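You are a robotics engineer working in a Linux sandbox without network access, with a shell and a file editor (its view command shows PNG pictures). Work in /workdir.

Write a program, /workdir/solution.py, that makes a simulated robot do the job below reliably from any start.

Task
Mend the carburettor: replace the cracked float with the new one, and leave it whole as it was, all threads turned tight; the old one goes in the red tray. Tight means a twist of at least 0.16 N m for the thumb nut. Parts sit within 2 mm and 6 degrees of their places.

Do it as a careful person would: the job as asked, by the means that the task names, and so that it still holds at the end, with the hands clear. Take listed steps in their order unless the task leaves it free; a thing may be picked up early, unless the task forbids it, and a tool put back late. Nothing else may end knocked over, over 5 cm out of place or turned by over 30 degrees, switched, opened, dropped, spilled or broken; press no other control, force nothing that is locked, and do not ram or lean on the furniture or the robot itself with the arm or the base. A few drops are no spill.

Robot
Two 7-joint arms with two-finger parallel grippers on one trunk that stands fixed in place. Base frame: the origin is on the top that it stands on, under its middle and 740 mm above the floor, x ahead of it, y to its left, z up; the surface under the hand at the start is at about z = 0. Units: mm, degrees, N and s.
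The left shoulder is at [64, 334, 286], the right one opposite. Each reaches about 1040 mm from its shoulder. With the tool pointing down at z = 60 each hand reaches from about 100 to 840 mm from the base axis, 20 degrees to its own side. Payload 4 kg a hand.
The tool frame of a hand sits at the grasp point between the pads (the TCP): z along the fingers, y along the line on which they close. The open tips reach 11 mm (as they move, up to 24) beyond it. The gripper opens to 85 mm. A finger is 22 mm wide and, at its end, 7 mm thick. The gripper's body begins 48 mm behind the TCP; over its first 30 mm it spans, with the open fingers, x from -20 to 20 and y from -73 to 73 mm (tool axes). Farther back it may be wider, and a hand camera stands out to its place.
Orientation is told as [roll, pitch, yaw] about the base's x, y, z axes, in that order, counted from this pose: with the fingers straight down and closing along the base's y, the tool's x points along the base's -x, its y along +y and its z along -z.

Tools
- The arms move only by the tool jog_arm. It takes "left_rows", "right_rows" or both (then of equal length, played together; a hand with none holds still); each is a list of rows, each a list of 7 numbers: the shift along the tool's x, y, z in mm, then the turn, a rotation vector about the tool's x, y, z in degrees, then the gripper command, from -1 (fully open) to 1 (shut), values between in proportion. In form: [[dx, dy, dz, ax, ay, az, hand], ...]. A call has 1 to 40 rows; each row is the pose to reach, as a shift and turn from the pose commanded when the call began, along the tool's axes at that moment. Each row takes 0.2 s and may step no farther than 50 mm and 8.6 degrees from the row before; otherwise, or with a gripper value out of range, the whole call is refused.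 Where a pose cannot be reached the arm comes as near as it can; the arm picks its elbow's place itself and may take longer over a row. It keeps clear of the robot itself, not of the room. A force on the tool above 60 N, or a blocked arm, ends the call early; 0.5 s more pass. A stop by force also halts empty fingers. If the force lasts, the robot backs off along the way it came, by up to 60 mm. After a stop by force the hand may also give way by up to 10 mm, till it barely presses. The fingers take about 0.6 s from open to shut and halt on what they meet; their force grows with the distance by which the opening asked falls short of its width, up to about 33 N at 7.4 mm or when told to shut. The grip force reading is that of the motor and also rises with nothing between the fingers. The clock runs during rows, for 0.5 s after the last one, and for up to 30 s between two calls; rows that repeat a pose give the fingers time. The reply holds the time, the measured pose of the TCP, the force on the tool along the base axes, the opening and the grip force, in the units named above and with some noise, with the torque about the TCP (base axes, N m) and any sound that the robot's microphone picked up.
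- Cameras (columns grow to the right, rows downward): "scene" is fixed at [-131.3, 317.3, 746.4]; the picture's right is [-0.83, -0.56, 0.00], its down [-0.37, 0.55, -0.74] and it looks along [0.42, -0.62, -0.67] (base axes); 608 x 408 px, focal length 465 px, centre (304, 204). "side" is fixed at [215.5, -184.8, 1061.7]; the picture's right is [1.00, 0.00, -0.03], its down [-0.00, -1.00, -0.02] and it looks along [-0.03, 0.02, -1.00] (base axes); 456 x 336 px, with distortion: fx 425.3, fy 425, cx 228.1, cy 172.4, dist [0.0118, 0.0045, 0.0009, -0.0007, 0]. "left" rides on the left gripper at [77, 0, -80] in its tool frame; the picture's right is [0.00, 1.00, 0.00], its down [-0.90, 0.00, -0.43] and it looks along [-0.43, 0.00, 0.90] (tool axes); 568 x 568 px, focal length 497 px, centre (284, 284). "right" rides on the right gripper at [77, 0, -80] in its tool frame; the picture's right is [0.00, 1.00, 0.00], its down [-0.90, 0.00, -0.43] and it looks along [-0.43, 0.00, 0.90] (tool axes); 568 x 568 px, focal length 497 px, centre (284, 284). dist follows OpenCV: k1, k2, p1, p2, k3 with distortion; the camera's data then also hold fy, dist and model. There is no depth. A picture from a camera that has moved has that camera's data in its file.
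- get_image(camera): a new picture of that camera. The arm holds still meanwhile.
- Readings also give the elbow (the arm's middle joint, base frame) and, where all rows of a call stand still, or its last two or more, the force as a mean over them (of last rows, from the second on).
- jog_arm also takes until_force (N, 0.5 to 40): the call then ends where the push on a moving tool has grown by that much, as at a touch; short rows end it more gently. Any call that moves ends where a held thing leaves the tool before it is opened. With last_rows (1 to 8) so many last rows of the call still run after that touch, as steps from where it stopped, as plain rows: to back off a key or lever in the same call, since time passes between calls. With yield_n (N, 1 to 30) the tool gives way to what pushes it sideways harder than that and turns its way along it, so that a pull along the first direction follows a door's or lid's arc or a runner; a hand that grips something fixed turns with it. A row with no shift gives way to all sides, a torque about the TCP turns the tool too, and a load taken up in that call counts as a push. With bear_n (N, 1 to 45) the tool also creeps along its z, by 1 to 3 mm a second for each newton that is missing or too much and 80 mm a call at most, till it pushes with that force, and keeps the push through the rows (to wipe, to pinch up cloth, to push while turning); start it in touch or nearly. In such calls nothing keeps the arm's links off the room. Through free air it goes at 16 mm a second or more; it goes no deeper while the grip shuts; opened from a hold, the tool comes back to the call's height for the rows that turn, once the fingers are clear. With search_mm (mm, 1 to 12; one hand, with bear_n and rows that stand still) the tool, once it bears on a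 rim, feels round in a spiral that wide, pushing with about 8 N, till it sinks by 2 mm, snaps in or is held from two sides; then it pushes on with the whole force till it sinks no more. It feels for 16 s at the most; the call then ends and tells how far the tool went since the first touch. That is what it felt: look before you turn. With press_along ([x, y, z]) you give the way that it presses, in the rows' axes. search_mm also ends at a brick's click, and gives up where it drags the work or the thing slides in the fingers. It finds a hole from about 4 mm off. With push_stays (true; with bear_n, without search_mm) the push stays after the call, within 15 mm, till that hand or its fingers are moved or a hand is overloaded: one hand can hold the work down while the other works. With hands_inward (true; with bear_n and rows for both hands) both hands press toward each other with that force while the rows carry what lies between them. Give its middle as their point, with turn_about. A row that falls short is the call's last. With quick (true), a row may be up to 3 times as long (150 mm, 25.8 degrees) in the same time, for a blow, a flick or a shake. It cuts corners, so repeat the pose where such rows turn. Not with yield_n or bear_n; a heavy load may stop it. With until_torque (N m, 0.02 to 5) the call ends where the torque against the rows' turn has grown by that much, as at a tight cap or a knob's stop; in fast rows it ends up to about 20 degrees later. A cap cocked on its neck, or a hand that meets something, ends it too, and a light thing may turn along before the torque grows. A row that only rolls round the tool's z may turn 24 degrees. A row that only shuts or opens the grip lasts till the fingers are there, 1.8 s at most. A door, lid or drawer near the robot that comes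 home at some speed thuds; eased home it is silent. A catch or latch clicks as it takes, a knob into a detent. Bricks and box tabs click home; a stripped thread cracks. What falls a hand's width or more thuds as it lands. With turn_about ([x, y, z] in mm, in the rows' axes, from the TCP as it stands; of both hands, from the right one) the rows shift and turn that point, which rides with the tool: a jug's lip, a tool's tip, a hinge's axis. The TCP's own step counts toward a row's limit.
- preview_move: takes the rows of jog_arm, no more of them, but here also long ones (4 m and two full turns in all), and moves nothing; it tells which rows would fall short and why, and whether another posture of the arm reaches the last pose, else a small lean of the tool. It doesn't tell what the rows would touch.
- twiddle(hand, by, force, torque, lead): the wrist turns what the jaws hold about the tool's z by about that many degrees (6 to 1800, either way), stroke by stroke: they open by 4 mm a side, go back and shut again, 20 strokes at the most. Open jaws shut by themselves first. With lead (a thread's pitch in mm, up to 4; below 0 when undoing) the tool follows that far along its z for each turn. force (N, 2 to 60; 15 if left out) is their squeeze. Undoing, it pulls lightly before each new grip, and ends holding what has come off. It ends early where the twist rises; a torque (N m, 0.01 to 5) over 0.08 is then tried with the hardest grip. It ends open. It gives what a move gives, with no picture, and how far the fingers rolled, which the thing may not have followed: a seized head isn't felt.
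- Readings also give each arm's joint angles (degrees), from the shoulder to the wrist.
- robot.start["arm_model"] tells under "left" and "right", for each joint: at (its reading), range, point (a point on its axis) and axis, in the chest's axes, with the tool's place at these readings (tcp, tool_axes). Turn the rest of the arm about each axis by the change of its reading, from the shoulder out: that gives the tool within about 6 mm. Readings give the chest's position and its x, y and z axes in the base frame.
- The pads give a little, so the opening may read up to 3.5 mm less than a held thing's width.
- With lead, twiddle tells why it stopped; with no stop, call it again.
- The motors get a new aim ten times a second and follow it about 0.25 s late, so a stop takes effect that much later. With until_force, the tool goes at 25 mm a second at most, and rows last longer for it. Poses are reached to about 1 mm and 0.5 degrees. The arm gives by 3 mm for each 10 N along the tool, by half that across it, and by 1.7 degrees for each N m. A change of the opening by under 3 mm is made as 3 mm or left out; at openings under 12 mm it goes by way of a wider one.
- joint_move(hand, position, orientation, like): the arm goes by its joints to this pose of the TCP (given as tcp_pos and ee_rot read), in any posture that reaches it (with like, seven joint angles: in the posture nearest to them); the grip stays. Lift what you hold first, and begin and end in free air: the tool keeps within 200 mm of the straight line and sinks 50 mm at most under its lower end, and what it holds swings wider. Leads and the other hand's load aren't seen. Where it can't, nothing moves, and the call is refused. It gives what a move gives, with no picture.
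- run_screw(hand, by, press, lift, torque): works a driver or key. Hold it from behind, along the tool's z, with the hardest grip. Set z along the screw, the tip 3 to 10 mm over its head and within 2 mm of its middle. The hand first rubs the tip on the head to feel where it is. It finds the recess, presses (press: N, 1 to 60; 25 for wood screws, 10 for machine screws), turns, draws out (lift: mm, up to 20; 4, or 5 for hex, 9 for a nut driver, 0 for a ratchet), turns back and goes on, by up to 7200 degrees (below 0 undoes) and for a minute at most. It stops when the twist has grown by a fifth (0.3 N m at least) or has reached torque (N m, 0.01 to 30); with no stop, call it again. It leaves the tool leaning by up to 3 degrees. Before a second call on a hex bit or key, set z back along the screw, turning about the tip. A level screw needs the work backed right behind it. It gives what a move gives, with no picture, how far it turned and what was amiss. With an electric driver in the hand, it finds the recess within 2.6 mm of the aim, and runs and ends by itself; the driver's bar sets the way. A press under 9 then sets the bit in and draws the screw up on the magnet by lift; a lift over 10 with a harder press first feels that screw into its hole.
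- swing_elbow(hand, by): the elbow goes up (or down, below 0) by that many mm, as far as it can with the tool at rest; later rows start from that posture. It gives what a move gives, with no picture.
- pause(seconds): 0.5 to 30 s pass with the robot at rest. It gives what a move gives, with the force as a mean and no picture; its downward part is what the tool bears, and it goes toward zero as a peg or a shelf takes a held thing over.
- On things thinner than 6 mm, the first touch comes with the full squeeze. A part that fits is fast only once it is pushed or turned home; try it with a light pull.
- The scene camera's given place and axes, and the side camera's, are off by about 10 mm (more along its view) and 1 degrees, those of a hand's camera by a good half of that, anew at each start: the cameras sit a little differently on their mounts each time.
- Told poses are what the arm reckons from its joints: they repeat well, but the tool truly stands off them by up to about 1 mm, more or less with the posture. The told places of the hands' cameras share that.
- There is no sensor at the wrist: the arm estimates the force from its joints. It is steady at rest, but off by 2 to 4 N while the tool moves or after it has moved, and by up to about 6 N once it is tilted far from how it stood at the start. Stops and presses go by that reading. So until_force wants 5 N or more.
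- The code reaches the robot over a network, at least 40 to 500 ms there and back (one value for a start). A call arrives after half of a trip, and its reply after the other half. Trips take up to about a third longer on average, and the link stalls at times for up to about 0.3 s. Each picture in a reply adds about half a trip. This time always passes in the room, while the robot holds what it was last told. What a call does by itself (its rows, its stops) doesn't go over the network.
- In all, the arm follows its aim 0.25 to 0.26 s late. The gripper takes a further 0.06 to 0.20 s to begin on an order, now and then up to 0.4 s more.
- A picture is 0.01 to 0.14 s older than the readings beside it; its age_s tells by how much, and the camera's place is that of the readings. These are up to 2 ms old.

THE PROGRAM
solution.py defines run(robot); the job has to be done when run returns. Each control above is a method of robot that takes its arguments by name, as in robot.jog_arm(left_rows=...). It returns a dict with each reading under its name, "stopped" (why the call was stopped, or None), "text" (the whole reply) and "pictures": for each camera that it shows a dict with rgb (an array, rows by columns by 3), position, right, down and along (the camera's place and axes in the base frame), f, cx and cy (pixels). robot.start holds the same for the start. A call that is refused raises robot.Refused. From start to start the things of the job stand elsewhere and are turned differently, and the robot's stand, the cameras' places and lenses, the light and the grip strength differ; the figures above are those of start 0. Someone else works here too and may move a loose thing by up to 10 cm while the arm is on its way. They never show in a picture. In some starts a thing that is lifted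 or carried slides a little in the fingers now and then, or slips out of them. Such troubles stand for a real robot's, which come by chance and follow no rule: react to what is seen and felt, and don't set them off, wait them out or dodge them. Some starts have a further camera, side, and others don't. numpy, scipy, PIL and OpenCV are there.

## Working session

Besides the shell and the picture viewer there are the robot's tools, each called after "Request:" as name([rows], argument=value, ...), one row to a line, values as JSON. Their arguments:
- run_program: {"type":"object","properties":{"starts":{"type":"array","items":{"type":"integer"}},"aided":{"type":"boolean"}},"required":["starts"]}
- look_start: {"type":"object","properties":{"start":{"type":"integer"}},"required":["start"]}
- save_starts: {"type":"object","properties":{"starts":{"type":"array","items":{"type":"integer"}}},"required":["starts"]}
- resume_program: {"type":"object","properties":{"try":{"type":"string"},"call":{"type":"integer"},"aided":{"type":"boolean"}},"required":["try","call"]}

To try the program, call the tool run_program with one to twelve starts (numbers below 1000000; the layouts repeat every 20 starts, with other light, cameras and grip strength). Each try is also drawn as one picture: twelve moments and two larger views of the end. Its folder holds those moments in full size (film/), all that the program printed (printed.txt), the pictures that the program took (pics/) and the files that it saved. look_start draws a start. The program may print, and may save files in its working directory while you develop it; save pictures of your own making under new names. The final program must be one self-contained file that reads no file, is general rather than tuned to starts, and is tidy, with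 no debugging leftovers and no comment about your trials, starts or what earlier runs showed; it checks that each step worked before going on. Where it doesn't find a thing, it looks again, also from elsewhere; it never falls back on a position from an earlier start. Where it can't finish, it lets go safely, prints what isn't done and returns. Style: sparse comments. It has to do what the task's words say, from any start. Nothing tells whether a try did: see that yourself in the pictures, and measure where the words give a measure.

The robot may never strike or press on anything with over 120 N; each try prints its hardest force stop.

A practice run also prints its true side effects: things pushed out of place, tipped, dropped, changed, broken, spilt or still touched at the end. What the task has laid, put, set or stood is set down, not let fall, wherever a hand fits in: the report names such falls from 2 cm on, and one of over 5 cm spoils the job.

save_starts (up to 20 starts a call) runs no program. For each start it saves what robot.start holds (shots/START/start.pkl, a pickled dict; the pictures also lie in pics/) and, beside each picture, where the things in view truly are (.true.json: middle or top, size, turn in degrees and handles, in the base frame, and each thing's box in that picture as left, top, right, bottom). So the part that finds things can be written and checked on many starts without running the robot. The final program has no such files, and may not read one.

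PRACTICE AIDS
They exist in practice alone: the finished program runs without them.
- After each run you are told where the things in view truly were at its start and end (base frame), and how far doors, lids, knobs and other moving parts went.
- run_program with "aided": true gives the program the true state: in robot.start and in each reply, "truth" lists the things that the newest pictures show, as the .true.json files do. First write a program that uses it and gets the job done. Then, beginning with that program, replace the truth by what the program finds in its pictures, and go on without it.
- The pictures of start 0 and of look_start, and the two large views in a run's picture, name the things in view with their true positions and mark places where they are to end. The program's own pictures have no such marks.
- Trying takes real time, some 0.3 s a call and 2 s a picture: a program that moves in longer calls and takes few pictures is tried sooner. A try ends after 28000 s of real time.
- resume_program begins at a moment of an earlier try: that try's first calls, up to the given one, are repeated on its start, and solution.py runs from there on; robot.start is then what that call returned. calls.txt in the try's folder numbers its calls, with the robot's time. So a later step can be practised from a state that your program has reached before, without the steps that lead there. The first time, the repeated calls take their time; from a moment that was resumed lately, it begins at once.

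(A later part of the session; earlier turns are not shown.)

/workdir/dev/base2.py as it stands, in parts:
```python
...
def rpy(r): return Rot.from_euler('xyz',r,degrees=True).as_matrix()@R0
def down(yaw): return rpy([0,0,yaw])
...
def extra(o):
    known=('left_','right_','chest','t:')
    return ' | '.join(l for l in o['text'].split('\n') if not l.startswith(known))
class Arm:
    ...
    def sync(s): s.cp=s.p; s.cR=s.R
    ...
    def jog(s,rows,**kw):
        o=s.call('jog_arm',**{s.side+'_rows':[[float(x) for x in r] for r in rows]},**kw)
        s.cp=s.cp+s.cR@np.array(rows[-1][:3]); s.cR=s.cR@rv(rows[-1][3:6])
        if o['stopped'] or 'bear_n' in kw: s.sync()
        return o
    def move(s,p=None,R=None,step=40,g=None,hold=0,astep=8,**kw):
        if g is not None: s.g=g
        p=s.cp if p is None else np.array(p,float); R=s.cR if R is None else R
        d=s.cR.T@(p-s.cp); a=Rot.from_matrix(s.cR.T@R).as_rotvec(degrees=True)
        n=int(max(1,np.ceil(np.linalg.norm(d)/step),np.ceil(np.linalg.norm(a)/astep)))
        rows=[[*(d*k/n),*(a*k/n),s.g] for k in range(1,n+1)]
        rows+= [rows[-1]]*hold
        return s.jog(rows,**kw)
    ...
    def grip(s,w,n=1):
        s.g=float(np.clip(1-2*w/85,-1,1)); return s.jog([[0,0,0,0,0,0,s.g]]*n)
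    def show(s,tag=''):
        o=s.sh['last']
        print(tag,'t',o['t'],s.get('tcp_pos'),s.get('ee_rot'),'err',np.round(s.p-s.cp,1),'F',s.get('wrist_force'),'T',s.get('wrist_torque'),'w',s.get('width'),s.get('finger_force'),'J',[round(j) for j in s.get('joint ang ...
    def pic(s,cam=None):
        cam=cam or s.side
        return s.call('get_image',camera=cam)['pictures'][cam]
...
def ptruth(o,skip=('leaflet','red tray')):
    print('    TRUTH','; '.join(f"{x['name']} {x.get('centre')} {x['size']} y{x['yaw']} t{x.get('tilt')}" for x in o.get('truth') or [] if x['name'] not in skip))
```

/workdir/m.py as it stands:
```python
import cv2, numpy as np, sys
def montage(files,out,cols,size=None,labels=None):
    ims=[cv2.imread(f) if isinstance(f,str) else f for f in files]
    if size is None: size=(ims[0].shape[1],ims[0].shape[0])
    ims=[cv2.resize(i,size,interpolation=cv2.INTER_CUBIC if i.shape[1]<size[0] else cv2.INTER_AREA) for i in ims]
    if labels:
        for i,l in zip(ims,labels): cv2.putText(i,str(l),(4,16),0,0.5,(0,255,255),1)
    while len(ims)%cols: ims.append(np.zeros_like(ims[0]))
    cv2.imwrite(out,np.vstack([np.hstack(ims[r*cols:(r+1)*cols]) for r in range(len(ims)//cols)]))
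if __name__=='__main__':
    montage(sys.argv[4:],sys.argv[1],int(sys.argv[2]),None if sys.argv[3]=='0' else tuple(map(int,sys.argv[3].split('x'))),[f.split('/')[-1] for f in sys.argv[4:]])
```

Request:
run_program(starts=[0], aided=true)

```text
start 0: the program ran to its end; ended at 279 s after 140 calls; force stops 0; side effects: none; picture: runs/005_start0/film.png
truly, at the start (base frame, mm): new float middle [249.0, 70.0, 9.0], turned 170.0 degrees; float chamber cover middle [320.0, -150.0, 104.0], turned -90.0 degrees; thumb nut middle [320.0, -112.0, 127.0], turned -90.0 degrees; thumb nut middle [320.0, -188.0, 127.0], turned -90.0 degrees; red tray top [216.0, -403.0, 4.0], turned -123.0 degrees; leaflet middle [526.0, -123.0, 133.0], turned -92.0 degrees; red tray middle [216.0, -403.0, 14.0], turned -123.0 degrees
truly, at the end (base frame, mm): new float middle [249.0, 70.0, 9.0], turned 170.0 degrees; baffle ring middle [320.0, -150.0, 110.0], turned -90.0 degrees; float chamber cover middle [302.0, -20.0, 20.0], turned -90.0 degrees; thumb nut middle [200.0, -100.0, 7.0], turned -76.0 degrees; thumb nut middle [203.0, -158.0, 7.0], turned -79.0 degrees; cracked float middle [320.0, -150.0, 93.0], turned -90.0 degrees; red tray top [216.0, -403.0, 4.0], turned -123.0 degrees; leaflet middle [526.0, -123.0, 133.0], turned -92.0 degrees; red tray middle [216.0, -403.0, 14.0], turned -123.0 degrees
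TH new float [249.0, 70.0, 9.0] [44.0, 44.0, 18.0] y170.0 t0; float chamber cover [320.0, -150.0, 104.0] [92.0, 56.0, 40.0] y-90.0 t0; thumb nut [200.0, -100.0, 7.0] [23.0, 23.0, 14.0] y-76.0 t0; thumb nut [203.0, -158.0, 7.0] [23.0, 23.0, 14.0] y-79.0 t0
 t 258.6 [322.1, -147.6, 142.5] [0.5, 0.5, 90.1] err [ 2.1  2.4 20.5] F [0.2, 0.8, 1.1] T [-0.06, -0.01, 0.21] w 84.8 0.1 J [-13, 32, -66, 122, 38, 52, -166] | right joints allow a turn about the tool's z of: [140.0, -360.0]
 t 260.6 [320.9, -147.7, 144.4] [0.3, 0.5, 90.1] err [ 0.9  2.3 22.4] F [-2.3, 0.4, 7.2] T [0.1, 0.23, 0.11] w 12.0 33.0 J [-13, 32, -66, 122, 38, 52, -166] | right joints allow a turn about the tool's z of: [140.0, -360.0]
cover up t 264.5 [323.1, -147.9, 220.9] [0.2, 0.5, 90.0] err [ 3.1  2.1 20.9] F [0.3, 1.3, -0.7] T [-0.15, -0.09, 0.04] w 12.0 32.9 J [-20, 21, -70, 114, 22, 61, -150] | right joints allow a turn about the tool's z of: [40.0, -360.0]
    TRUTH new float [249.0, 70.0, 9.0] [44.0, 44.0, 18.0] y170.0 t0; baffle ring [320.0, -150.0, 110.0] [27.0, 27.0, 9.0] y-90.0 t0; float chamber cover [323.0, -150.0, 180.0] [92.0, 56.0, 40.0] y-90.0 t2; thumb nut [200.0, -100.0, 7.0] [23.0, 23.0, 14.0] y-76.0 t0; thumb nut [203.0, -158.0, 7.0] [23.0, 23.0, 14.0] y-79.0 t0; cracked float [320.0, -150.0, 93.0] [44.0, 44.0, 18.0] y-90.0 t0
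down t 270.0 [301.9, -18.0, 60.5] [0.3, 0.4, 90.0] err [0. 0. 0.] F [0.0, 1.0, 0.2] T [-0.21, -0.01, 0.16] w 12.0 33.1 J [41, 35, -16, 114, 16, 34, -158] | right joints allow a turn about the tool's z of: [100.0, -360.0] | stopped in row 11 (right hand): the force on the tool changed by as much as was asked; the commanded pose now lies on the row's line, as far along as the tool got
    TRUTH new float [249.0, 70.0, 9.0] [44.0, 44.0, 18.0] y170.0 t0; baffle ring [320.0, -150.0, 110.0] [27.0, 27.0, 9.0] y-90.0 t0; float chamber cover [302.0, -20.0, 20.0] [92.0, 56.0, 40.0] y-90.0 t0; thumb nut [200.0, -100.0, 7.0] [23.0, 23.0, 14.0] y-76.0 t0; thumb nut [203.0, -158.0, 7.0] [23.0, 23.0, 14.0] y-79.0 t0; cracked float [320.0, -150.0, 93.0] [44.0, 44.0, 18.0] y-90.0 t0
    TRUTH new float [249.0, 70.0, 9.0] [44.0, 44.0, 18.0] y170.0 t0; baffle ring [320.0, -150.0, 110.0] [27.0, 27.0, 9.0] y-90.0 t0; float chamber cover [302.0, -20.0, 20.0] [92.0, 56.0, 40.0] y-90.0 t0; thumb nut [200.0, -100.0, 7.0] [23.0, 23.0, 14.0] y-76.0 t0; thumb nut [203.0, -158.0, 7.0] [23.0, 23.0, 14.0] y-79.0 t0; cracked float [320.0, -150.0, 93.0] [44.0, 44.0, 18.0] y-90.0 t0
```

```bash
cd /workdir; d=$(ls -d runs/* | tail -1); cut -c1-420 $d/printed.txt | sed -n '1,18p;38,62p;100,200p'; python3 m.py pics/a.png 4 450x450 $(ls $d/pics/*_right.png | tail -n +2)
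```

```text
 t 3.5 [424.4, -600.6, 400.2] [-0.1, 0.0, 0.0] err [-0.6 -0.6  0.2] F [0.4, 1.3, -0.4] T [-0.03, -0.1, 0.04] w 85.3 0.1 J [-24, 20, 21, 66, -7, 95, -137] | right joints allow a turn about the tool's z of: [40.0, -360.0]
 t 8.7 [319.6, -299.9, 300.2] [0.1, -0.2, 170.0] err [-0.4  0.1  0.2] F [0.6, 1.6, 0.4] T [-0.07, -0.05, 0.22] w 85.3 0.0 J [-2, -5, -7, 112, -1, 73, -15] | right joints allow a turn about the tool's z of: [160.0, -190.0]
above t 10.6 [319.8, -112.0, 174.4] [0.1, 0.2, -179.8] err [-0.2 -0.  -0.6] F [2.9, -0.6, 1.0] T [0.17, 0.36, 0.13] w 32.8 0.2 J [21, 16, -23, 117, 8, 49, -49] | right joints allow a turn about the tool's z of: [140.0, -300.0]
pause t 12.1 [319.7, -111.8, 174.3] [0.0, 0.2, -179.9] err [-0.3  0.2 -0.7] F [1.7, 0.5, 0.0] T [-0.01, 0.19, 0.05] w 32.8 0.0 J [21, 16, -23, 117, 8, 48, -49] | 
at t 13.1 [319.4, -112.2, 146.4] [0.0, 0.2, -179.9] err [-0.6 -0.2 -0.1] F [-0.4, 0.5, 0.0] T [0.05, -0.11, 0.24] w 32.8 0.1 J [23, 19, -22, 120, 10, 43, -51] | right joints allow a turn about the tool's z of: [220.0, -300.0]
pause t 14.7 [319.3, -112.2, 146.8] [0.0, 0.2, -179.9] err [-0.7 -0.2  0.3] F [-0.2, 0.3, -0.2] T [0.07, -0.1, 0.24] w 32.8 0.2 J [23, 19, -22, 120, 10, 43, -51] | 
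back t 16.4 [319.2, -112.2, 146.9] [-0.1, -0.2, 79.6] err [-0.8 -0.2  0.4] F [0.6, 1.0, 0.0] T [-0.13, 0.07, 0.11] w 32.8 0.1 J [78, 22, 50, 122, -23, 46, -114] | right joints allow a turn about the tool's z of: [120.0, -360.0]
shut t 17.5 [319.7, -112.4, 146.7] [-0.1, -0.2, 79.7] err [-0.3 -0.4  0.2] F [-0.1, 0.4, 2.8] T [-0.02, 0.03, 0.17] w 22.5 32.3 J [78, 22, 50, 121, -23, 46, -114] | right joints allow a turn about the tool's z of: [120.0, -360.0]
turn t 21.6 [319.6, -111.7, 147.7] [0.1, -0.1, -9.5] err [-0.4  0.3  0.4] F [-3.1, 1.9, -1.0] T [0.22, -0.37, 0.12] w 22.5 33.3 J [-11, 56, -92, 118, 58, 76, 67] | right joints allow a turn about the tool's z of: [360.0, -130.0]
open t 22.5 [319.7, -111.7, 147.7] [0.1, -0.1, -10.1] err [-0.3  0.3  0.4] F [0.5, 0.7, -0.1] T [0.08, -0.12, 0.04] w 31.5 0.0 J [-11, 56, -92, 118, 58, 76, 66] | right joints allow a turn about the tool's z of: [360.0, -130.0]
back t 26.4 [319.4, -112.1, 147.4] [-0.1, 0.1, 79.7] err [-0.6 -0.1  0.2] F [0.1, 1.9, 0.3] T [-0.34, -0.11, 0.11] w 31.5 0.1 J [96, 43, 87, 122, -48, 66, -85] | right joints allow a turn about the tool's z of: [120.0, -360.0]
shut t 27.4 [319.8, -112.2, 147.2] [-0.1, 0.1, 80.1] err [-0.2 -0.2 -0.1] F [0.6, 0.9, 0.5] T [-0.04, -0.07, 0.18] w 22.5 32.7 J [95, 42, 87, 122, -48, 65, -85] | right joints allow a turn about the tool's z of: [120.0, -360.0]
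turn t 31.4 [319.5, -111.7, 148.1] [0.2, -0.2, -9.5] err [-0.5  0.3  0.1] F [-1.5, 2.2, -1.9] T [0.11, 0.05, 0.04] w 22.5 32.9 J [-12, 53, -90, 118, 57, 73, 69] | right joints allow a turn about the tool's z of: [360.0, -130.0]
open t 32.3 [319.8, -111.7, 148.1] [-0.2, 0.1, -9.9] err [-0.2  0.3  0.1] F [0.7, 0.4, -0.9] T [-0.05, -0.07, 0.16] w 31.5 0.0 J [-11, 53, -89, 118, 56, 73, 69] | right joints allow a turn about the tool's z of: [360.0, -130.0]
back t 36.1 [319.9, -111.5, 148.0] [-0.1, -0.1, 79.6] err [-0.1  0.5  0. ] F [-0.2, 0.4, -0.7] T [-0.1, -0.14, 0.11] w 31.5 0.1 J [96, 48, 93, 122, -52, 71, -80] | right joints allow a turn about the tool's z of: [120.0, -360.0]
shut t 37.1 [319.9, -111.5, 147.7] [0.0, -0.1, 80.2] err [-0.1  0.5 -0.3] F [0.6, 0.9, 0.5] T [-0.14, -0.11, 0.01] w 22.5 33.4 J [96, 48, 92, 122, -52, 71, -80] | right joints allow a turn about the tool's z of: [120.0, -360.0]
turn t 41.0 [320.2, -112.0, 148.3] [0.0, 0.1, -9.8] err [ 0.2  0.  -0.4] F [0.1, 2.8, 0.2] T [-0.05, 0.12, 0.11] w 22.5 32.9 J [-11, 46, -83, 118, 52, 66, 75] | right joints allow a turn about the tool's z of: [360.0, -130.0]
open t 42.1 [320.2, -112.0, 148.3] [0.0, 0.1, -9.9] err [ 0.2  0.  -0.4] F [1.5, 1.7, 0.3] T [-0.22, 0.18, 0.08] w 31.5 0.1 J [-11, 46, -83, 118, 52, 66, 75] | right joints allow a turn about the tool's z of: [360.0, -130.0]
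open t 91.0 [319.8, -112.8, 153.2] [0.2, 0.1, -9.7] err [-0.2 -0.8  0.7] F [-0.4, 1.0, 0.3] T [-0.06, -0.05, 0.17] w 31.5 0.1 J [-12, 51, -89, 118, 55, 72, 70] | right joints allow a turn about the tool's z of: [360.0, -130.0]
back t 94.8 [320.1, -111.5, 153.3] [-0.3, 0.0, 79.9] err [0.1 0.5 0.8] F [0.6, 1.1, -0.8] T [-0.03, -0.05, 0.17] w 31.5 0.1 J [96, 44, 90, 121, -48, 68, -84] | right joints allow a turn about the tool's z of: [120.0, -360.0]
shut t 96.2 [320.1, -111.8, 153.0] [-0.3, 0.0, 80.0] err [0.1 0.2 0.5] F [0.9, 0.9, -0.3] T [-0.08, -0.1, 0.34] w 22.5 33.1 J [96, 44, 90, 121, -48, 68, -84] | right joints allow a turn about the tool's z of: [120.0, -360.0]
turn t 100.0 [320.5, -111.9, 153.7] [0.1, -0.2, -9.8] err [0.5 0.1 0.4] F [1.1, 1.7, 0.8] T [-0.14, -0.06, 0.16] w 22.5 32.8 J [-12, 51, -89, 118, 55, 72, 70] | right joints allow a turn about the tool's z of: [360.0, -130.0]
pull t 101.2 [320.1, -112.4, 155.8] [0.0, -0.2, -10.1] err [ 0.1 -0.4  0.1] F [0.5, 0.6, -0.8] T [0.1, -0.06, 0.04] w 22.5 32.9 J [-12, 51, -89, 118, 55, 72, 70] | right joints allow a turn about the tool's z of: [300.0, -130.0]
ret t 101.9 [320.0, -112.4, 153.2] [0.0, -0.1, -10.1] err [ 0.  -0.4 -0.1] F [-0.3, -0.3, 0.5] T [0.06, -0.24, 0.2] w 22.5 32.6 J [-12, 51, -89, 118, 55, 72, 70] | right joints allow a turn about the tool's z of: [360.0, -130.0]
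open t 102.9 [320.0, -112.4, 153.2] [0.0, -0.2, -10.0] err [ 0.  -0.4 -0.1] F [-0.5, -0.3, 0.8] T [0.04, -0.25, 0.2] w 31.5 0.0 J [-12, 51, -89, 118, 55, 72, 70] | right joints allow a turn about the tool's z of: [360.0, -130.0]
back t 107.0 [319.9, -111.7, 153.7] [-0.1, -0.2, 79.8] err [-0.1  0.3  0.4] F [0.1, 0.1, 0.2] T [0.09, -0.1, 0.13] w 31.5 0.0 J [96, 42, 88, 121, -47, 66, -85] | right joints allow a turn about the tool's z of: [120.0, -360.0]
shut t 107.9 [319.9, -111.8, 153.7] [-0.1, -0.2, 79.8] err [-0.1  0.2  0.4] F [-0.1, -0.2, 0.5] T [0.13, -0.15, 0.13] w 22.5 33.3 J [96, 42, 88, 121, -47, 66, -85] | right joints allow a turn about the tool's z of: [120.0, -360.0]
turn t 111.8 [320.4, -112.2, 154.0] [0.1, 0.2, -9.8] err [ 0.4 -0.2  0. ] F [1.0, 1.5, 0.7] T [-0.29, 0.15, 0.08] w 22.5 33.2 J [-12, 49, -86, 118, 53, 69, 73] | right joints allow a turn about the tool's z of: [360.0, -130.0]
pull t 113.0 [320.0, -112.3, 156.7] [0.1, 0.2, -10.0] err [ 0.  -0.3  0.2] F [0.7, 0.8, -0.1] T [0.03, 0.04, 0.16] w 22.5 32.8 J [-12, 48, -86, 117, 52, 70, 73] | right joints allow a turn about the tool's z of: [360.0, -130.0]
    TRUTH new float [249.0, 70.0, 9.0] [44.0, 44.0, 18.0] y170.0 t0; float chamber cover [320.0, -150.0, 104.0] [92.0, 56.0, 40.0] y-90.0 t0; thumb nut [319.0, -112.0, 136.0] [23.0, 23.0, 14.0] y93.0 t0; thumb nut [320.0, -188.0, 127.0] [23.0, 23.0, 14.0] y-90.0 t0
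lift t 114.5 [319.4, -112.0, 181.0] [0.1, 0.1, -10.0] err [-0.6  0.   1. ] F [-0.2, 0.3, 0.1] T [0.18, -0.2, -0.02] w 22.5 33.2 J [-14, 46, -89, 115, 49, 72, 75] | right joints allow a turn about the tool's z of: [300.0, -130.0]
 t 119.6 [199.4, -101.1, 179.9] [0.0, 0.2, -179.8] err [-0.6 -1.1 -0.1] F [2.2, 0.6, -0.2] T [0.02, 0.12, 0.12] w 22.5 33.3 J [14, 10, -50, 127, 10, 47, -70] | right joints allow a turn about the tool's z of: [110.0, -330.0]
 t 120.9 [199.3, -101.0, 39.8] [0.0, 0.2, -179.9] err [-0.7 -1.  -0.2] F [0.8, 1.8, -0.7] T [-0.25, 0.12, 0.1] w 22.9 32.6 J [41, 31, -23, 138, 43, 17, -103] | right joints allow a turn about the tool's z of: [190.0, -320.0]
down t 122.9 [199.2, -100.5, 30.2] [0.0, 0.1, -179.9] err [0. 0. 0.] F [1.6, 0.4, 2.1] T [-0.01, 0.1, 0.19] w 22.9 32.4 J [44, 32, -19, 139, 45, 14, -104] | right joints allow a turn about the tool's z of: [190.0, -320.0] | stopped in row 7 (right hand): the force on the tool changed by as much as was asked; the commanded pose now lies on the row's line, as far along as the tool got
 t 123.8 [199.3, -100.5, 30.2] [0.0, 0.1, -179.9] err [0.1 0.  0. ] F [2.0, 0.5, 1.6] T [0.0, 0.08, 0.18] w 31.5 0.2 J [44, 32, -19, 139, 45, 14, -104] | right joints allow a turn about the tool's z of: [190.0, -320.0]
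    TRUTH new float [249.0, 70.0, 9.0] [44.0, 44.0, 18.0] y170.0 t0; float chamber cover [320.0, -150.0, 104.0] [92.0, 56.0, 40.0] y-90.0 t0; thumb nut [200.0, -100.0, 7.0] [23.0, 23.0, 14.0] y-76.0 t0; thumb nut [320.0, -188.0, 127.0] [23.0, 23.0, 14.0] y-90.0 t0
above t 127.9 [320.3, -187.0, 174.8] [0.0, 0.1, -179.9] err [ 0.3  1.  -0.2] F [0.9, 0.1, 0.6] T [0.19, -0.06, 0.19] w 31.5 0.1 J [-9, 14, -45, 123, 14, 48, -44] | right joints allow a turn about the tool's z of: [140.0, -290.0]
pause t 129.4 [320.3, -187.0, 174.7] [0.0, 0.1, -179.9] err [ 0.3  1.  -0.3] F [0.6, 0.2, 0.9] T [0.18, -0.09, 0.19] w 31.5 0.2 J [-9, 14, -45, 123, 14, 48, -44] | 
at t 131.2 [320.9, -188.0, 146.2] [0.0, 0.0, -180.0] err [ 0.9  0.  -0.3] F [-1.1, 2.4, -0.3] T [-0.33, -0.21, 0.16] w 31.5 0.1 J [-6, 18, -42, 126, 18, 42, -48] | right joints allow a turn about the tool's z of: [150.0, -290.0]
pause t 132.7 [320.8, -188.0, 146.4] [0.0, 0.0, -180.0] err [ 0.8  0.  -0.1] F [-0.9, 2.6, 0.1] T [-0.35, -0.18, 0.16] w 31.5 0.0 J [-6, 18, -42, 126, 18, 42, -48] | 
back t 134.5 [321.1, -187.8, 146.7] [0.1, 0.0, 79.8] err [1.1 0.2 0.2] F [0.7, 1.0, -0.3] T [-0.05, -0.19, 0.12] w 31.5 0.1 J [52, 14, 28, 127, -10, 41, -117] | right joints allow a turn about the tool's z of: [140.0, -360.0]
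shut t 135.7 [320.2, -187.7, 146.9] [0.3, 0.0, 79.8] err [0.2 0.3 0.4] F [-3.2, 1.1, 2.2] T [0.19, 0.09, 0.32] w 22.5 33.5 J [52, 13, 28, 128, -10, 41, -117] | right joints allow a turn about the tool's z of: [140.0, -360.0]
turn t 139.9 [320.4, -188.0, 147.6] [0.0, 0.1, -10.0] err [0.4 0.  0.3] F [-1.0, 1.3, -0.1] T [-0.13, 0.08, 0.08] w 22.5 32.2 J [-26, 52, -94, 125, 56, 72, 75] | right joints allow a turn about the tool's z of: [310.0, -120.0]
turn t 235.4 [320.6, -187.7, 156.2] [0.1, -0.2, -9.7] err [0.6 0.3 2.2] F [-4.9, 0.1, 0.9] T [-0.16, 0.06, 0.05] w 22.5 32.9 J [-28, 40, -86, 124, 47, 62, 87] | right joints allow a turn about the tool's z of: [320.0, -120.0]
pull t 236.6 [321.2, -187.4, 157.6] [0.0, -0.1, -10.1] err [1.2 0.6 1.1] F [0.4, 0.7, -1.1] T [-0.08, -0.07, 0.23] w 22.5 33.7 J [-28, 40, -86, 124, 47, 62, 87] | right joints allow a turn about the tool's z of: [320.0, -120.0]
    TRUTH new float [249.0, 70.0, 9.0] [44.0, 44.0, 18.0] y170.0 t0; float chamber cover [320.0, -150.0, 104.0] [92.0, 56.0, 40.0] y-90.0 t0; thumb nut [200.0, -100.0, 7.0] [23.0, 23.0, 14.0] y-76.0 t0; thumb nut [321.0, -187.0, 137.0] [23.0, 23.0, 14.0] y92.0 t0
lift t 238.2 [320.8, -187.7, 180.5] [0.0, -0.1, -10.1] err [0.8 0.3 0.5] F [1.2, 1.0, 0.0] T [0.12, -0.02, 0.04] w 22.5 33.2 J [-31, 39, -89, 122, 44, 65, 90] | right joints allow a turn about the tool's z of: [310.0, -120.0]
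 t 243.2 [201.4, -160.1, 180.5] [0.1, -0.1, -180.0] err [ 1.4 -0.1  0.5] F [0.6, 0.4, -1.6] T [0.14, -0.04, 0.09] w 22.5 32.7 J [-10, 1, -59, 133, 1, 46, -50] | right joints allow a turn about the tool's z of: [120.0, -330.0]
 t 248.3 [201.3, -158.6, 41.3] [0.3, -0.4, -179.8] err [1.3 1.4 1.3] F [0.6, 1.4, 0.5] T [-0.14, -0.05, 0.25] w 22.5 32.8 J [2, 66, -86, 145, 79, 68, -144] | right joints allow a turn about the tool's z of: [0.0, 0.0]
down t 249.1 [202.3, -158.0, 41.3] [0.3, -0.4, -179.9] err [ 2.3  2.  21.3] F [1.4, 0.2, 1.3] T [-0.01, 0.05, 0.16] w 22.5 32.4 J [2, 66, -86, 145, 79, 68, -144] | right hand out of reach, approached as far as the arm can: row 1 (row 1: joint 4 at its end (1 is at the shoulder); short by 3.0 mm and 0.0 degrees) | right joints allow a turn about the tool's z of: [50.0, -330.0]
 t 250.2 [202.3, -158.0, 41.2] [0.3, -0.4, -179.9] err [ 2.3  2.  21.2] F [1.6, 0.0, 1.9] T [0.02, 0.07, 0.16] w 31.5 0.0 J [2, 66, -86, 145, 79, 68, -144] | right joints allow a turn about the tool's z of: [50.0, -330.0]
    TRUTH new float [249.0, 70.0, 9.0] [44.0, 44.0, 18.0] y170.0 t0; float chamber cover [320.0, -150.0, 104.0] [92.0, 56.0, 40.0] y-90.0 t0; thumb nut [200.0, -100.0, 7.0] [23.0, 23.0, 14.0] y-76.0 t0; thumb nut [203.0, -158.0, 7.0] [23.0, 23.0, 14.0] y-79.0 t0
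 t 258.6 [322.1, -147.6, 142.5] [0.5, 0.5, 90.1] err [ 2.1  2.4 20.5] F [0.2, 0.8, 1.1] T [-0.06, -0.01, 0.21] w 84.8 0.1 J [-13, 32, -66, 122, 38, 52, -166] | right joints allow a turn about the tool's z of: [140.0, -360.0]
 t 260.6 [320.9, -147.7, 144.4] [0.3, 0.5, 90.1] err [ 0.9  2.3 22.4] F [-2.3, 0.4, 7.2] T [0.1, 0.23, 0.11] w 12.0 33.0 J [-13, 32, -66, 122, 38, 52, -166] | right joints allow a turn about the tool's z of: [140.0, -360.0]
cover up t 264.5 [323.1, -147.9, 220.9] [0.2, 0.5, 90.0] err [ 3.1  2.1 20.9] F [0.3, 1.3, -0.7] T [-0.15, -0.09, 0.04] w 12.0 32.9 J [-20, 21, -70, 114, 22, 61, -150] | right joints allow a turn about the tool's z of: [40.0, -360.0]
    TRUTH new float [249.0, 70.0, 9.0] [44.0, 44.0, 18.0] y170.0 t0; baffle ring [320.0, -150.0, 110.0] [27.0, 27.0, 9.0] y-90.0 t0; float chamber cover [323.0, -150.0, 180.0] [92.0, 56.0, 40.0] y-90.0 t2; thumb nut [200.0, -100.0, 7.0] [23.0, 23.0, 14.0] y-76.0 t0; thumb nut [203.0, -158.0, 7.0] [23.0, 23.0, 14.0] y-79.0 t0; cracked float [320.0, -150.0, 93.0] [44.0, 44.0, 18.0] y-90.0 t0
down t 270.0 [301.9, -18.0, 60.5] [0.3, 0.4, 90.0] err [0. 0. 0.] F [0.0, 1.0, 0.2] T [-0.21, -0.01, 0.16] w 12.0 33.1 J [41, 35, -16, 114, 16, 34, -158] | right joints allow a turn about the tool's z of: [100.0, -360.0] | stopped in row 11 (right hand): the force on the tool changed by as much as was asked; the commanded pose now lies on the row's line, as far along as the tool got
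    TRUTH new float [249.0, 70.0, 9.0] [44.0, 44.0, 18.0] y170.0 t0; baffle ring [320.0, -150.0, 110.0] [27.0, 27.0, 9.0] y-90.0 t0; float chamber cover [302.0, -20.0, 20.0] [92.0, 56.0, 40.0] y-90.0 t0; thumb nut [200.0, -100.0, 7.0] [23.0, 23.0, 14.0] y-76.0 t0; thumb nut [203.0, -158.0, 7.0] [23.0, 23.0, 14.0] y-79.0 t0; cracked float [320.0, -150.0, 93.0] [44.0, 44.0, 18.0] y-90.0 t0
    TRUTH new float [249.0, 70.0, 9.0] [44.0, 44.0, 18.0] y170.0 t0; baffle ring [320.0, -150.0, 110.0] [27.0, 27.0, 9.0] y-90.0 t0; float chamber cover [302.0, -20.0, 20.0] [92.0, 56.0, 40.0] y-90.0 t0; thumb nut [200.0, -100.0, 7.0] [23.0, 23.0, 14.0] y-76.0 t0; thumb nut [203.0, -158.0, 7.0] [23.0, 23.0, 14.0] y-79.0 t0; cracked float [320.0, -150.0, 93.0] [44.0, 44.0, 18.0] y-90.0 t0
```

View /workdir/pics/a.png

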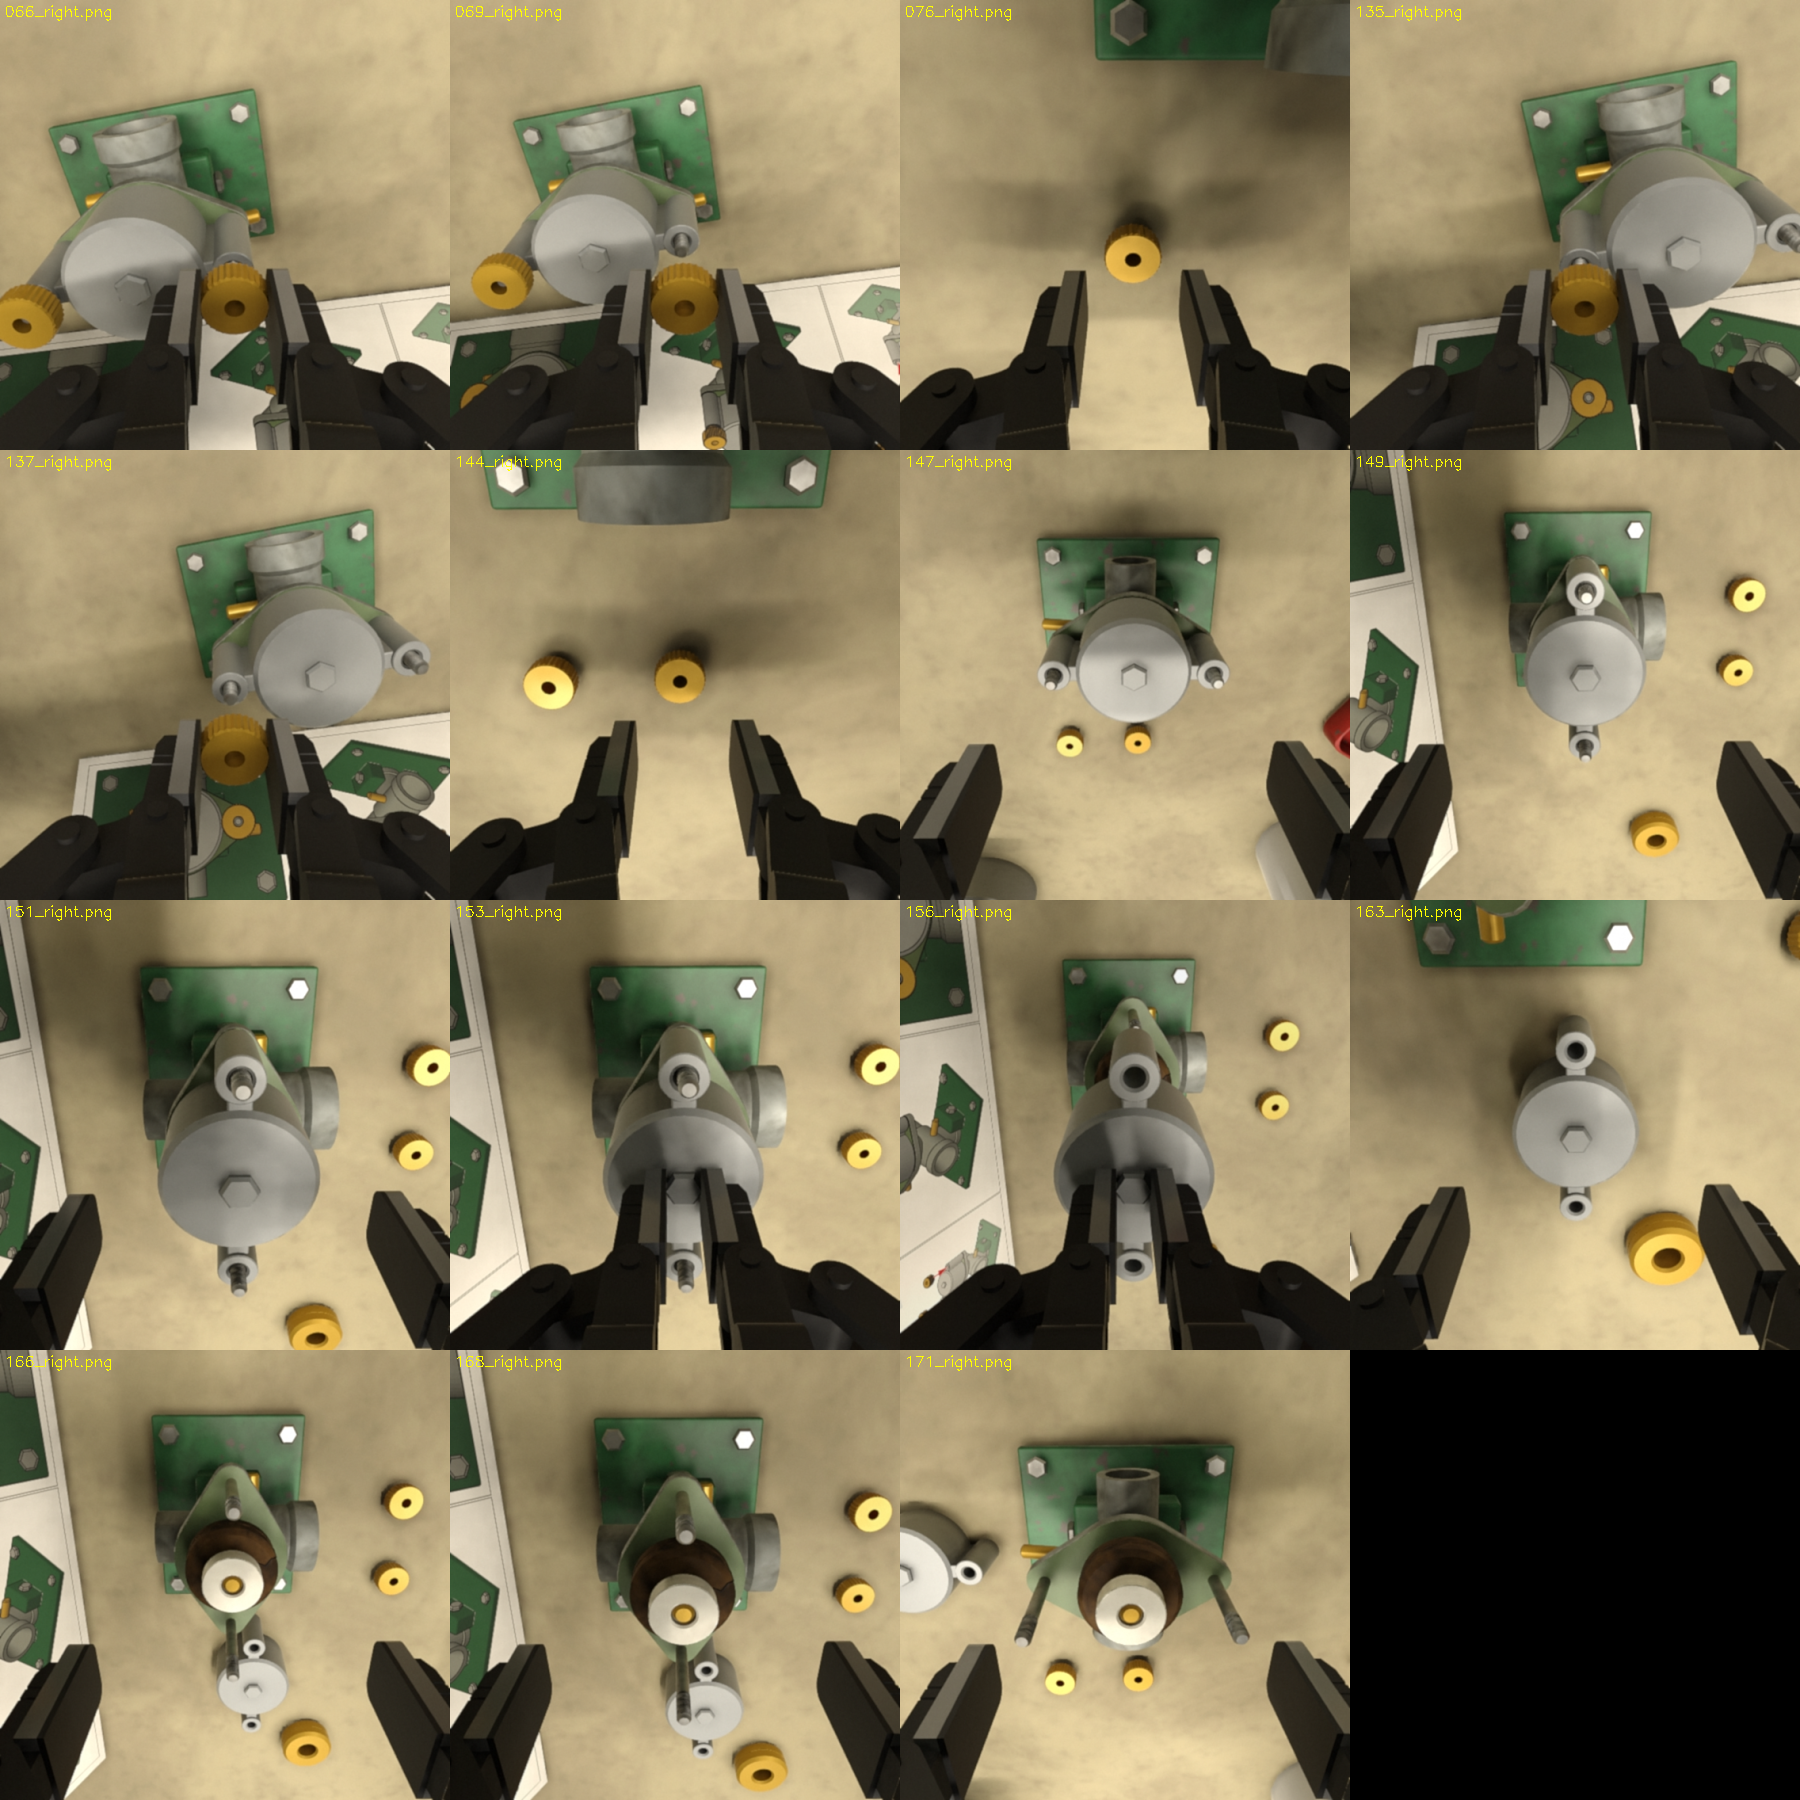

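```bash
cd /workdir; python3 - <<'E'
s=open('dev/base2.py').read()
s=s.replace("if o['stopped'] or 'bear_n' in kw: s.sync()","if o['stopped'] or 'bear_n' in kw or 'out of reach' in o['text']: s.sync()")
s=s.replace("known=('left_','right_','chest','t:')","known=('left_','right_','chest','t:','right joints allow','left joints allow')")
open('dev/base2.py','w').write(s)
E
cat > dev/e4.py <<'E'
def run(robot):
    sh={'last':robot.start}
    if 'right_tcp_pos' not in robot.start: sh['last']={**robot.start,**robot.pause(seconds=0.5)}
    A=Arm(robot,'right',sh); A.o=sh['last']
    print(A.p)
    A.move([320,-150,160],down(90),g=1-2*38/85)
    A.move([320,-150,128.5],step=10); A.show(); A.pic()
    A.grip(0); A.show('ring'); A.pic()
    A.move([320,-150,140],step=2,until_force=30); A.show('up'); A.move([320,-150,170]); A.pic(); ptruth(sh['last'])
    A.move([370,-260,170]); A.move([370,-260,35]); A.move([370,-260,15],step=2,until_force=6); A.show('down')
    A.grip(40); A.move([370,-260,60]); A.pic(); ptruth(sh['last']); A.move([370,-260,170])
    A.move([320,-150,160],down(90),g=1-2*58/85); A.pic()
    A.move([320,-150,110],step=10); A.show(); A.pic()
    A.grip(0); A.show('float'); A.pic()
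    A.move([320,-150,150],step=4,until_force=30); A.show('up'); A.move([320,-150,180]); A.pic(); ptruth(sh['last'])
    A.move([250,-400,180],down(130)); A.move([250,-400,50]); A.move([250,-400,15],step=2,until_force=6); A.show('down')
    A.grip(56); A.move([250,-400,80]); A.pic(); ptruth(sh['last']); A.move([250,-400,170])
    A.move([320,-150,160],down(90),g=-1); A.pic()
    A.move([320,-150,150],down(180),g=-1); A.pic()
    A.move([350,-150,150],down(180),g=-1); A.pic()
    A.move([290,-150,150],down(180),g=-1); A.pic()
    A.move([320,-150,170],down(180),g=-1)
    A.move([310,-150,150],Rot.from_euler('z',180,degrees=True).as_matrix()@rpy([0,-30,0]),g=-1); A.show(); A.pic()
    A.move([320,-150,170],down(180),g=-1)
E
cat dev/base2.py dev/e4.py > solution.py; tail -3 runs/005_start0/calls.txt
```

```text
138 279.0 s jog_arm
139 279.1 s get_image
140 279.1 s get_image
```

Request:
resume_program(try="runs/005_start0", call=139, aided=true)

```text
start 0: the program crashed; ended at 312 s after 27 calls; force stops 0; side effects: ca old is still touched; picture: runs/006_start0/film.png
truly, at the start (base frame, mm): new float middle [249.0, 70.0, 9.0], turned 170.0 degrees; float chamber cover middle [320.0, -150.0, 104.0], turned -90.0 degrees; thumb nut middle [320.0, -112.0, 127.0], turned -90.0 degrees; thumb nut middle [320.0, -188.0, 127.0], turned -90.0 degrees; red tray top [216.0, -403.0, 4.0], turned -123.0 degrees; leaflet middle [526.0, -123.0, 133.0], turned -92.0 degrees; red tray middle [216.0, -403.0, 14.0], turned -123.0 degrees
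truly, at the end (base frame, mm): new float middle [249.0, 70.0, 9.0], turned 170.0 degrees; baffle ring middle [371.0, -260.0, 5.0], turned -90.0 degrees; float chamber cover middle [302.0, -20.0, 20.0], turned -90.0 degrees; thumb nut middle [200.0, -100.0, 7.0], turned -76.0 degrees; thumb nut middle [203.0, -158.0, 7.0], turned -79.0 degrees; cracked float middle [250.0, -400.0, 83.0], turned -50.0 degrees; red tray top [216.0, -403.0, 4.0], turned -123.0 degrees; red tray middle [216.0, -403.0, 14.0], turned -123.0 degrees; leaflet middle [526.0, -123.0, 133.0], turned -92.0 degrees
rr [0. 0. 0.] F [0.4, 1.5, 1.0] T [-0.19, 0.0, 0.27] w 26.9 33.4 J [8, 34, -6, 130, 11, 16, -114] | stopped in row 8 (right hand): the force on the tool changed by as much as was asked; the commanded pose now lies on the row's line, as far along as the tool got
    TRUTH new float [249.0, 70.0, 9.0] [44.0, 44.0, 18.0] y170.0 t0; baffle ring [371.0, -260.0, 5.0] [27.0, 27.0, 9.0] y-90.0 t0; float chamber cover [302.0, -20.0, 20.0] [92.0, 56.0, 40.0] y-90.0 t0; thumb nut [200.0, -100.0, 7.0] [23.0, 23.0, 14.0] y-76.0 t0; thumb nut [203.0, -158.0, 7.0] [23.0, 23.0, 14.0] y-79.0 t0
 t 301.5 [319.1, -149.8, 108.8] [0.1, -0.1, 90.0] err [-0.9  0.2 -1.2] F [2.5, 1.0, 0.7] T [-0.11, 0.27, 0.11] w 58.0 0.0 J [22, 21, -16, 126, 10, 34, -135] | 
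float t 303.1 [319.2, -149.5, 110.1] [0.1, -0.1, 90.0] err [-0.8  0.5  0.1] F [2.2, 0.4, 2.6] T [0.02, 0.38, 0.1] w 44.1 33.3 J [22, 21, -16, 126, 10, 34, -135] | 
up t 305.7 [319.2, -149.5, 149.9] [0.0, -0.1, 90.0] err [-0.8  0.5 -0.1] F [0.4, 0.8, -0.9] T [-0.08, -0.07, 0.19] w 44.1 32.6 J [20, 16, -17, 123, 6, 42, -132] | 
    TRUTH new float [249.0, 70.0, 9.0] [44.0, 44.0, 18.0] y170.0 t0; float chamber cover [302.0, -20.0, 20.0] [92.0, 56.0, 40.0] y-90.0 t0; thumb nut [200.0, -100.0, 7.0] [23.0, 23.0, 14.0] y-76.0 t0; thumb nut [203.0, -158.0, 7.0] [23.0, 23.0, 14.0] y-79.0 t0; cracked float [320.0, -150.0, 162.0] [44.0, 44.0, 18.0] y-90.0 t0
Traceback (most recent call last):
  File "solution.py", line 64, in run
    A.move([250,-400,180],down(130)); A.move([250,-400,50]); A.move([250,-400,15],step=2,until_force=6); A.show('down')
                                                             ~~~~~~^^^^^^^^^^^^^^^^^^^^^^^^^^^^^^^^^^^^
  File "solution.py", line 33, in move
    return s.jog(rows,**kw)
           ~~~~~^^^^^^^^^^^
  File "solution.py", line 22, in jog
    o=s.call('jog_arm',**{s.side+'_rows':[[float(x) for x in r] for r in rows]},**kw)
  File "solution.py", line 20, in call
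    o=getattr(s.r,name)(**kw); s.sh['last']={**s.sh['last'],**o}; s.o=o; return o
Refused: the rows must be a list of 1 to 40 entries
```

```bash
cd /workdir; sed -i 's/A.move(\[250,-400,180\],down(130)); A.move(\[250,-400,50\]); A.move(\[250,-400,15\]/A.move([380,-360,180],down(130)); A.move([380,-360,40]); A.move([380,-360,15]/; s/A.grip(56); A.move(\[250,-400,80\])/A.grip(56); A.move([380,-360,60])/; s/A.move(\[250,-400,170\])/A.move([380,-360,170])/' dev/e4.py; cat dev/base2.py dev/e4.py > solution.py
```

```text
(no output)
```

Request:
resume_program(try="runs/005_start0", call=139, aided=true)

```text
start 0: the program ran to its end; ended at 327 s after 43 calls; force stops 0; side effects: none; picture: runs/007_start0/film.png
truly, at the start (base frame, mm): new float middle [249.0, 70.0, 9.0], turned 170.0 degrees; float chamber cover middle [320.0, -150.0, 104.0], turned -90.0 degrees; thumb nut middle [320.0, -112.0, 127.0], turned -90.0 degrees; thumb nut middle [320.0, -188.0, 127.0], turned -90.0 degrees; red tray top [216.0, -403.0, 4.0], turned -123.0 degrees; leaflet middle [526.0, -123.0, 133.0], turned -92.0 degrees; red tray middle [216.0, -403.0, 14.0], turned -123.0 degrees
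truly, at the end (base frame, mm): new float middle [249.0, 70.0, 9.0], turned 170.0 degrees; baffle ring middle [371.0, -260.0, 5.0], turned -97.0 degrees; float chamber cover middle [302.0, -20.0, 20.0], turned -90.0 degrees; thumb nut middle [200.0, -100.0, 7.0], turned -76.0 degrees; thumb nut middle [203.0, -158.0, 7.0], turned -79.0 degrees; cracked float middle [380.0, -361.0, 9.0], turned -50.0 degrees; red tray top [216.0, -403.0, 4.0], turned -123.0 degrees; leaflet middle [526.0, -123.0, 133.0], turned -92.0 degrees; red tray middle [216.0, -403.0, 14.0], turned -123.0 degrees
, -150.0, 93.0] [44.0, 44.0, 18.0] y-90.0 t0
down t 293.9 [370.4, -259.9, 23.7] [0.1, -0.2, 90.0] err [0. 0. 0.] F [0.3, 2.7, 2.1] T [-0.26, -0.16, 0.35] w 26.9 32.6 J [8, 34, -6, 130, 11, 16, -113] | stopped in row 8 (right hand): the force on the tool changed by as much as was asked; the commanded pose now lies on the row's line, as far along as the tool got
    TRUTH new float [249.0, 70.0, 9.0] [44.0, 44.0, 18.0] y170.0 t0; baffle ring [371.0, -260.0, 5.0] [27.0, 27.0, 9.0] y-97.0 t0; float chamber cover [302.0, -20.0, 20.0] [92.0, 56.0, 40.0] y-90.0 t0; thumb nut [200.0, -100.0, 7.0] [23.0, 23.0, 14.0] y-76.0 t0; thumb nut [203.0, -158.0, 7.0] [23.0, 23.0, 14.0] y-79.0 t0; cracked float [320.0, -150.0, 93.0] [44.0, 44.0, 18.0] y-90.0 t0
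 t 300.1 [319.3, -149.5, 109.5] [0.1, -0.1, 90.1] err [-0.7  0.5 -0.5] F [0.7, 2.1, 0.4] T [-0.26, 0.05, 0.14] w 57.5 0.1 J [22, 21, -15, 126, 10, 34, -134] | 
float t 301.9 [319.3, -149.5, 109.8] [0.0, -0.2, 90.1] err [-0.7  0.5 -0.2] F [0.7, 2.2, 0.6] T [-0.29, 0.04, 0.14] w 44.1 32.3 J [22, 21, -15, 126, 10, 34, -134] | 
up t 305.3 [319.0, -150.2, 149.8] [0.0, -0.1, 90.1] err [-1.  -0.2 -0.2] F [0.2, 0.3, 0.6] T [0.1, -0.24, 0.09] w 44.1 32.7 J [21, 16, -17, 123, 6, 42, -131] | 
    TRUTH new float [249.0, 70.0, 9.0] [44.0, 44.0, 18.0] y170.0 t0; baffle ring [371.0, -260.0, 5.0] [27.0, 27.0, 9.0] y-97.0 t0; float chamber cover [302.0, -20.0, 20.0] [92.0, 56.0, 40.0] y-90.0 t0; thumb nut [200.0, -100.0, 7.0] [23.0, 23.0, 14.0] y-76.0 t0; thumb nut [203.0, -158.0, 7.0] [23.0, 23.0, 14.0] y-79.0 t0; cracked float [319.0, -150.0, 163.0] [44.0, 44.0, 18.0] y-90.0 t0
down t 312.5 [379.5, -359.9, 25.9] [0.1, 0.1, 130.0] err [0. 0. 0.] F [-0.3, 2.0, 0.5] T [-0.27, -0.21, 0.03] w 44.1 32.8 J [-24, 36, -25, 129, 42, 22, -87] | stopped in row 10 (right hand): the force on the tool changed by as much as was asked; the commanded pose now lies on the row's line, as far along as the tool got
    TRUTH new float [249.0, 70.0, 9.0] [44.0, 44.0, 18.0] y170.0 t0; baffle ring [371.0, -260.0, 5.0] [27.0, 27.0, 9.0] y-97.0 t0; float chamber cover [302.0, -20.0, 20.0] [92.0, 56.0, 40.0] y-90.0 t0; thumb nut [200.0, -100.0, 7.0] [23.0, 23.0, 14.0] y-76.0 t0; thumb nut [203.0, -158.0, 7.0] [23.0, 23.0, 14.0] y-79.0 t0; cracked float [380.0, -361.0, 9.0] [44.0, 44.0, 18.0] y-50.0 t0
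 t 325.7 [309.4, -149.7, 151.1] [-0.2, -30.1, 179.9] err [-0.6  0.3  1.1] F [1.1, 1.9, 0.5] T [-0.21, -0.16, 0.15] w 84.8 0.1 J [1, 37, -34, 103, 3, 71, -36] |
```

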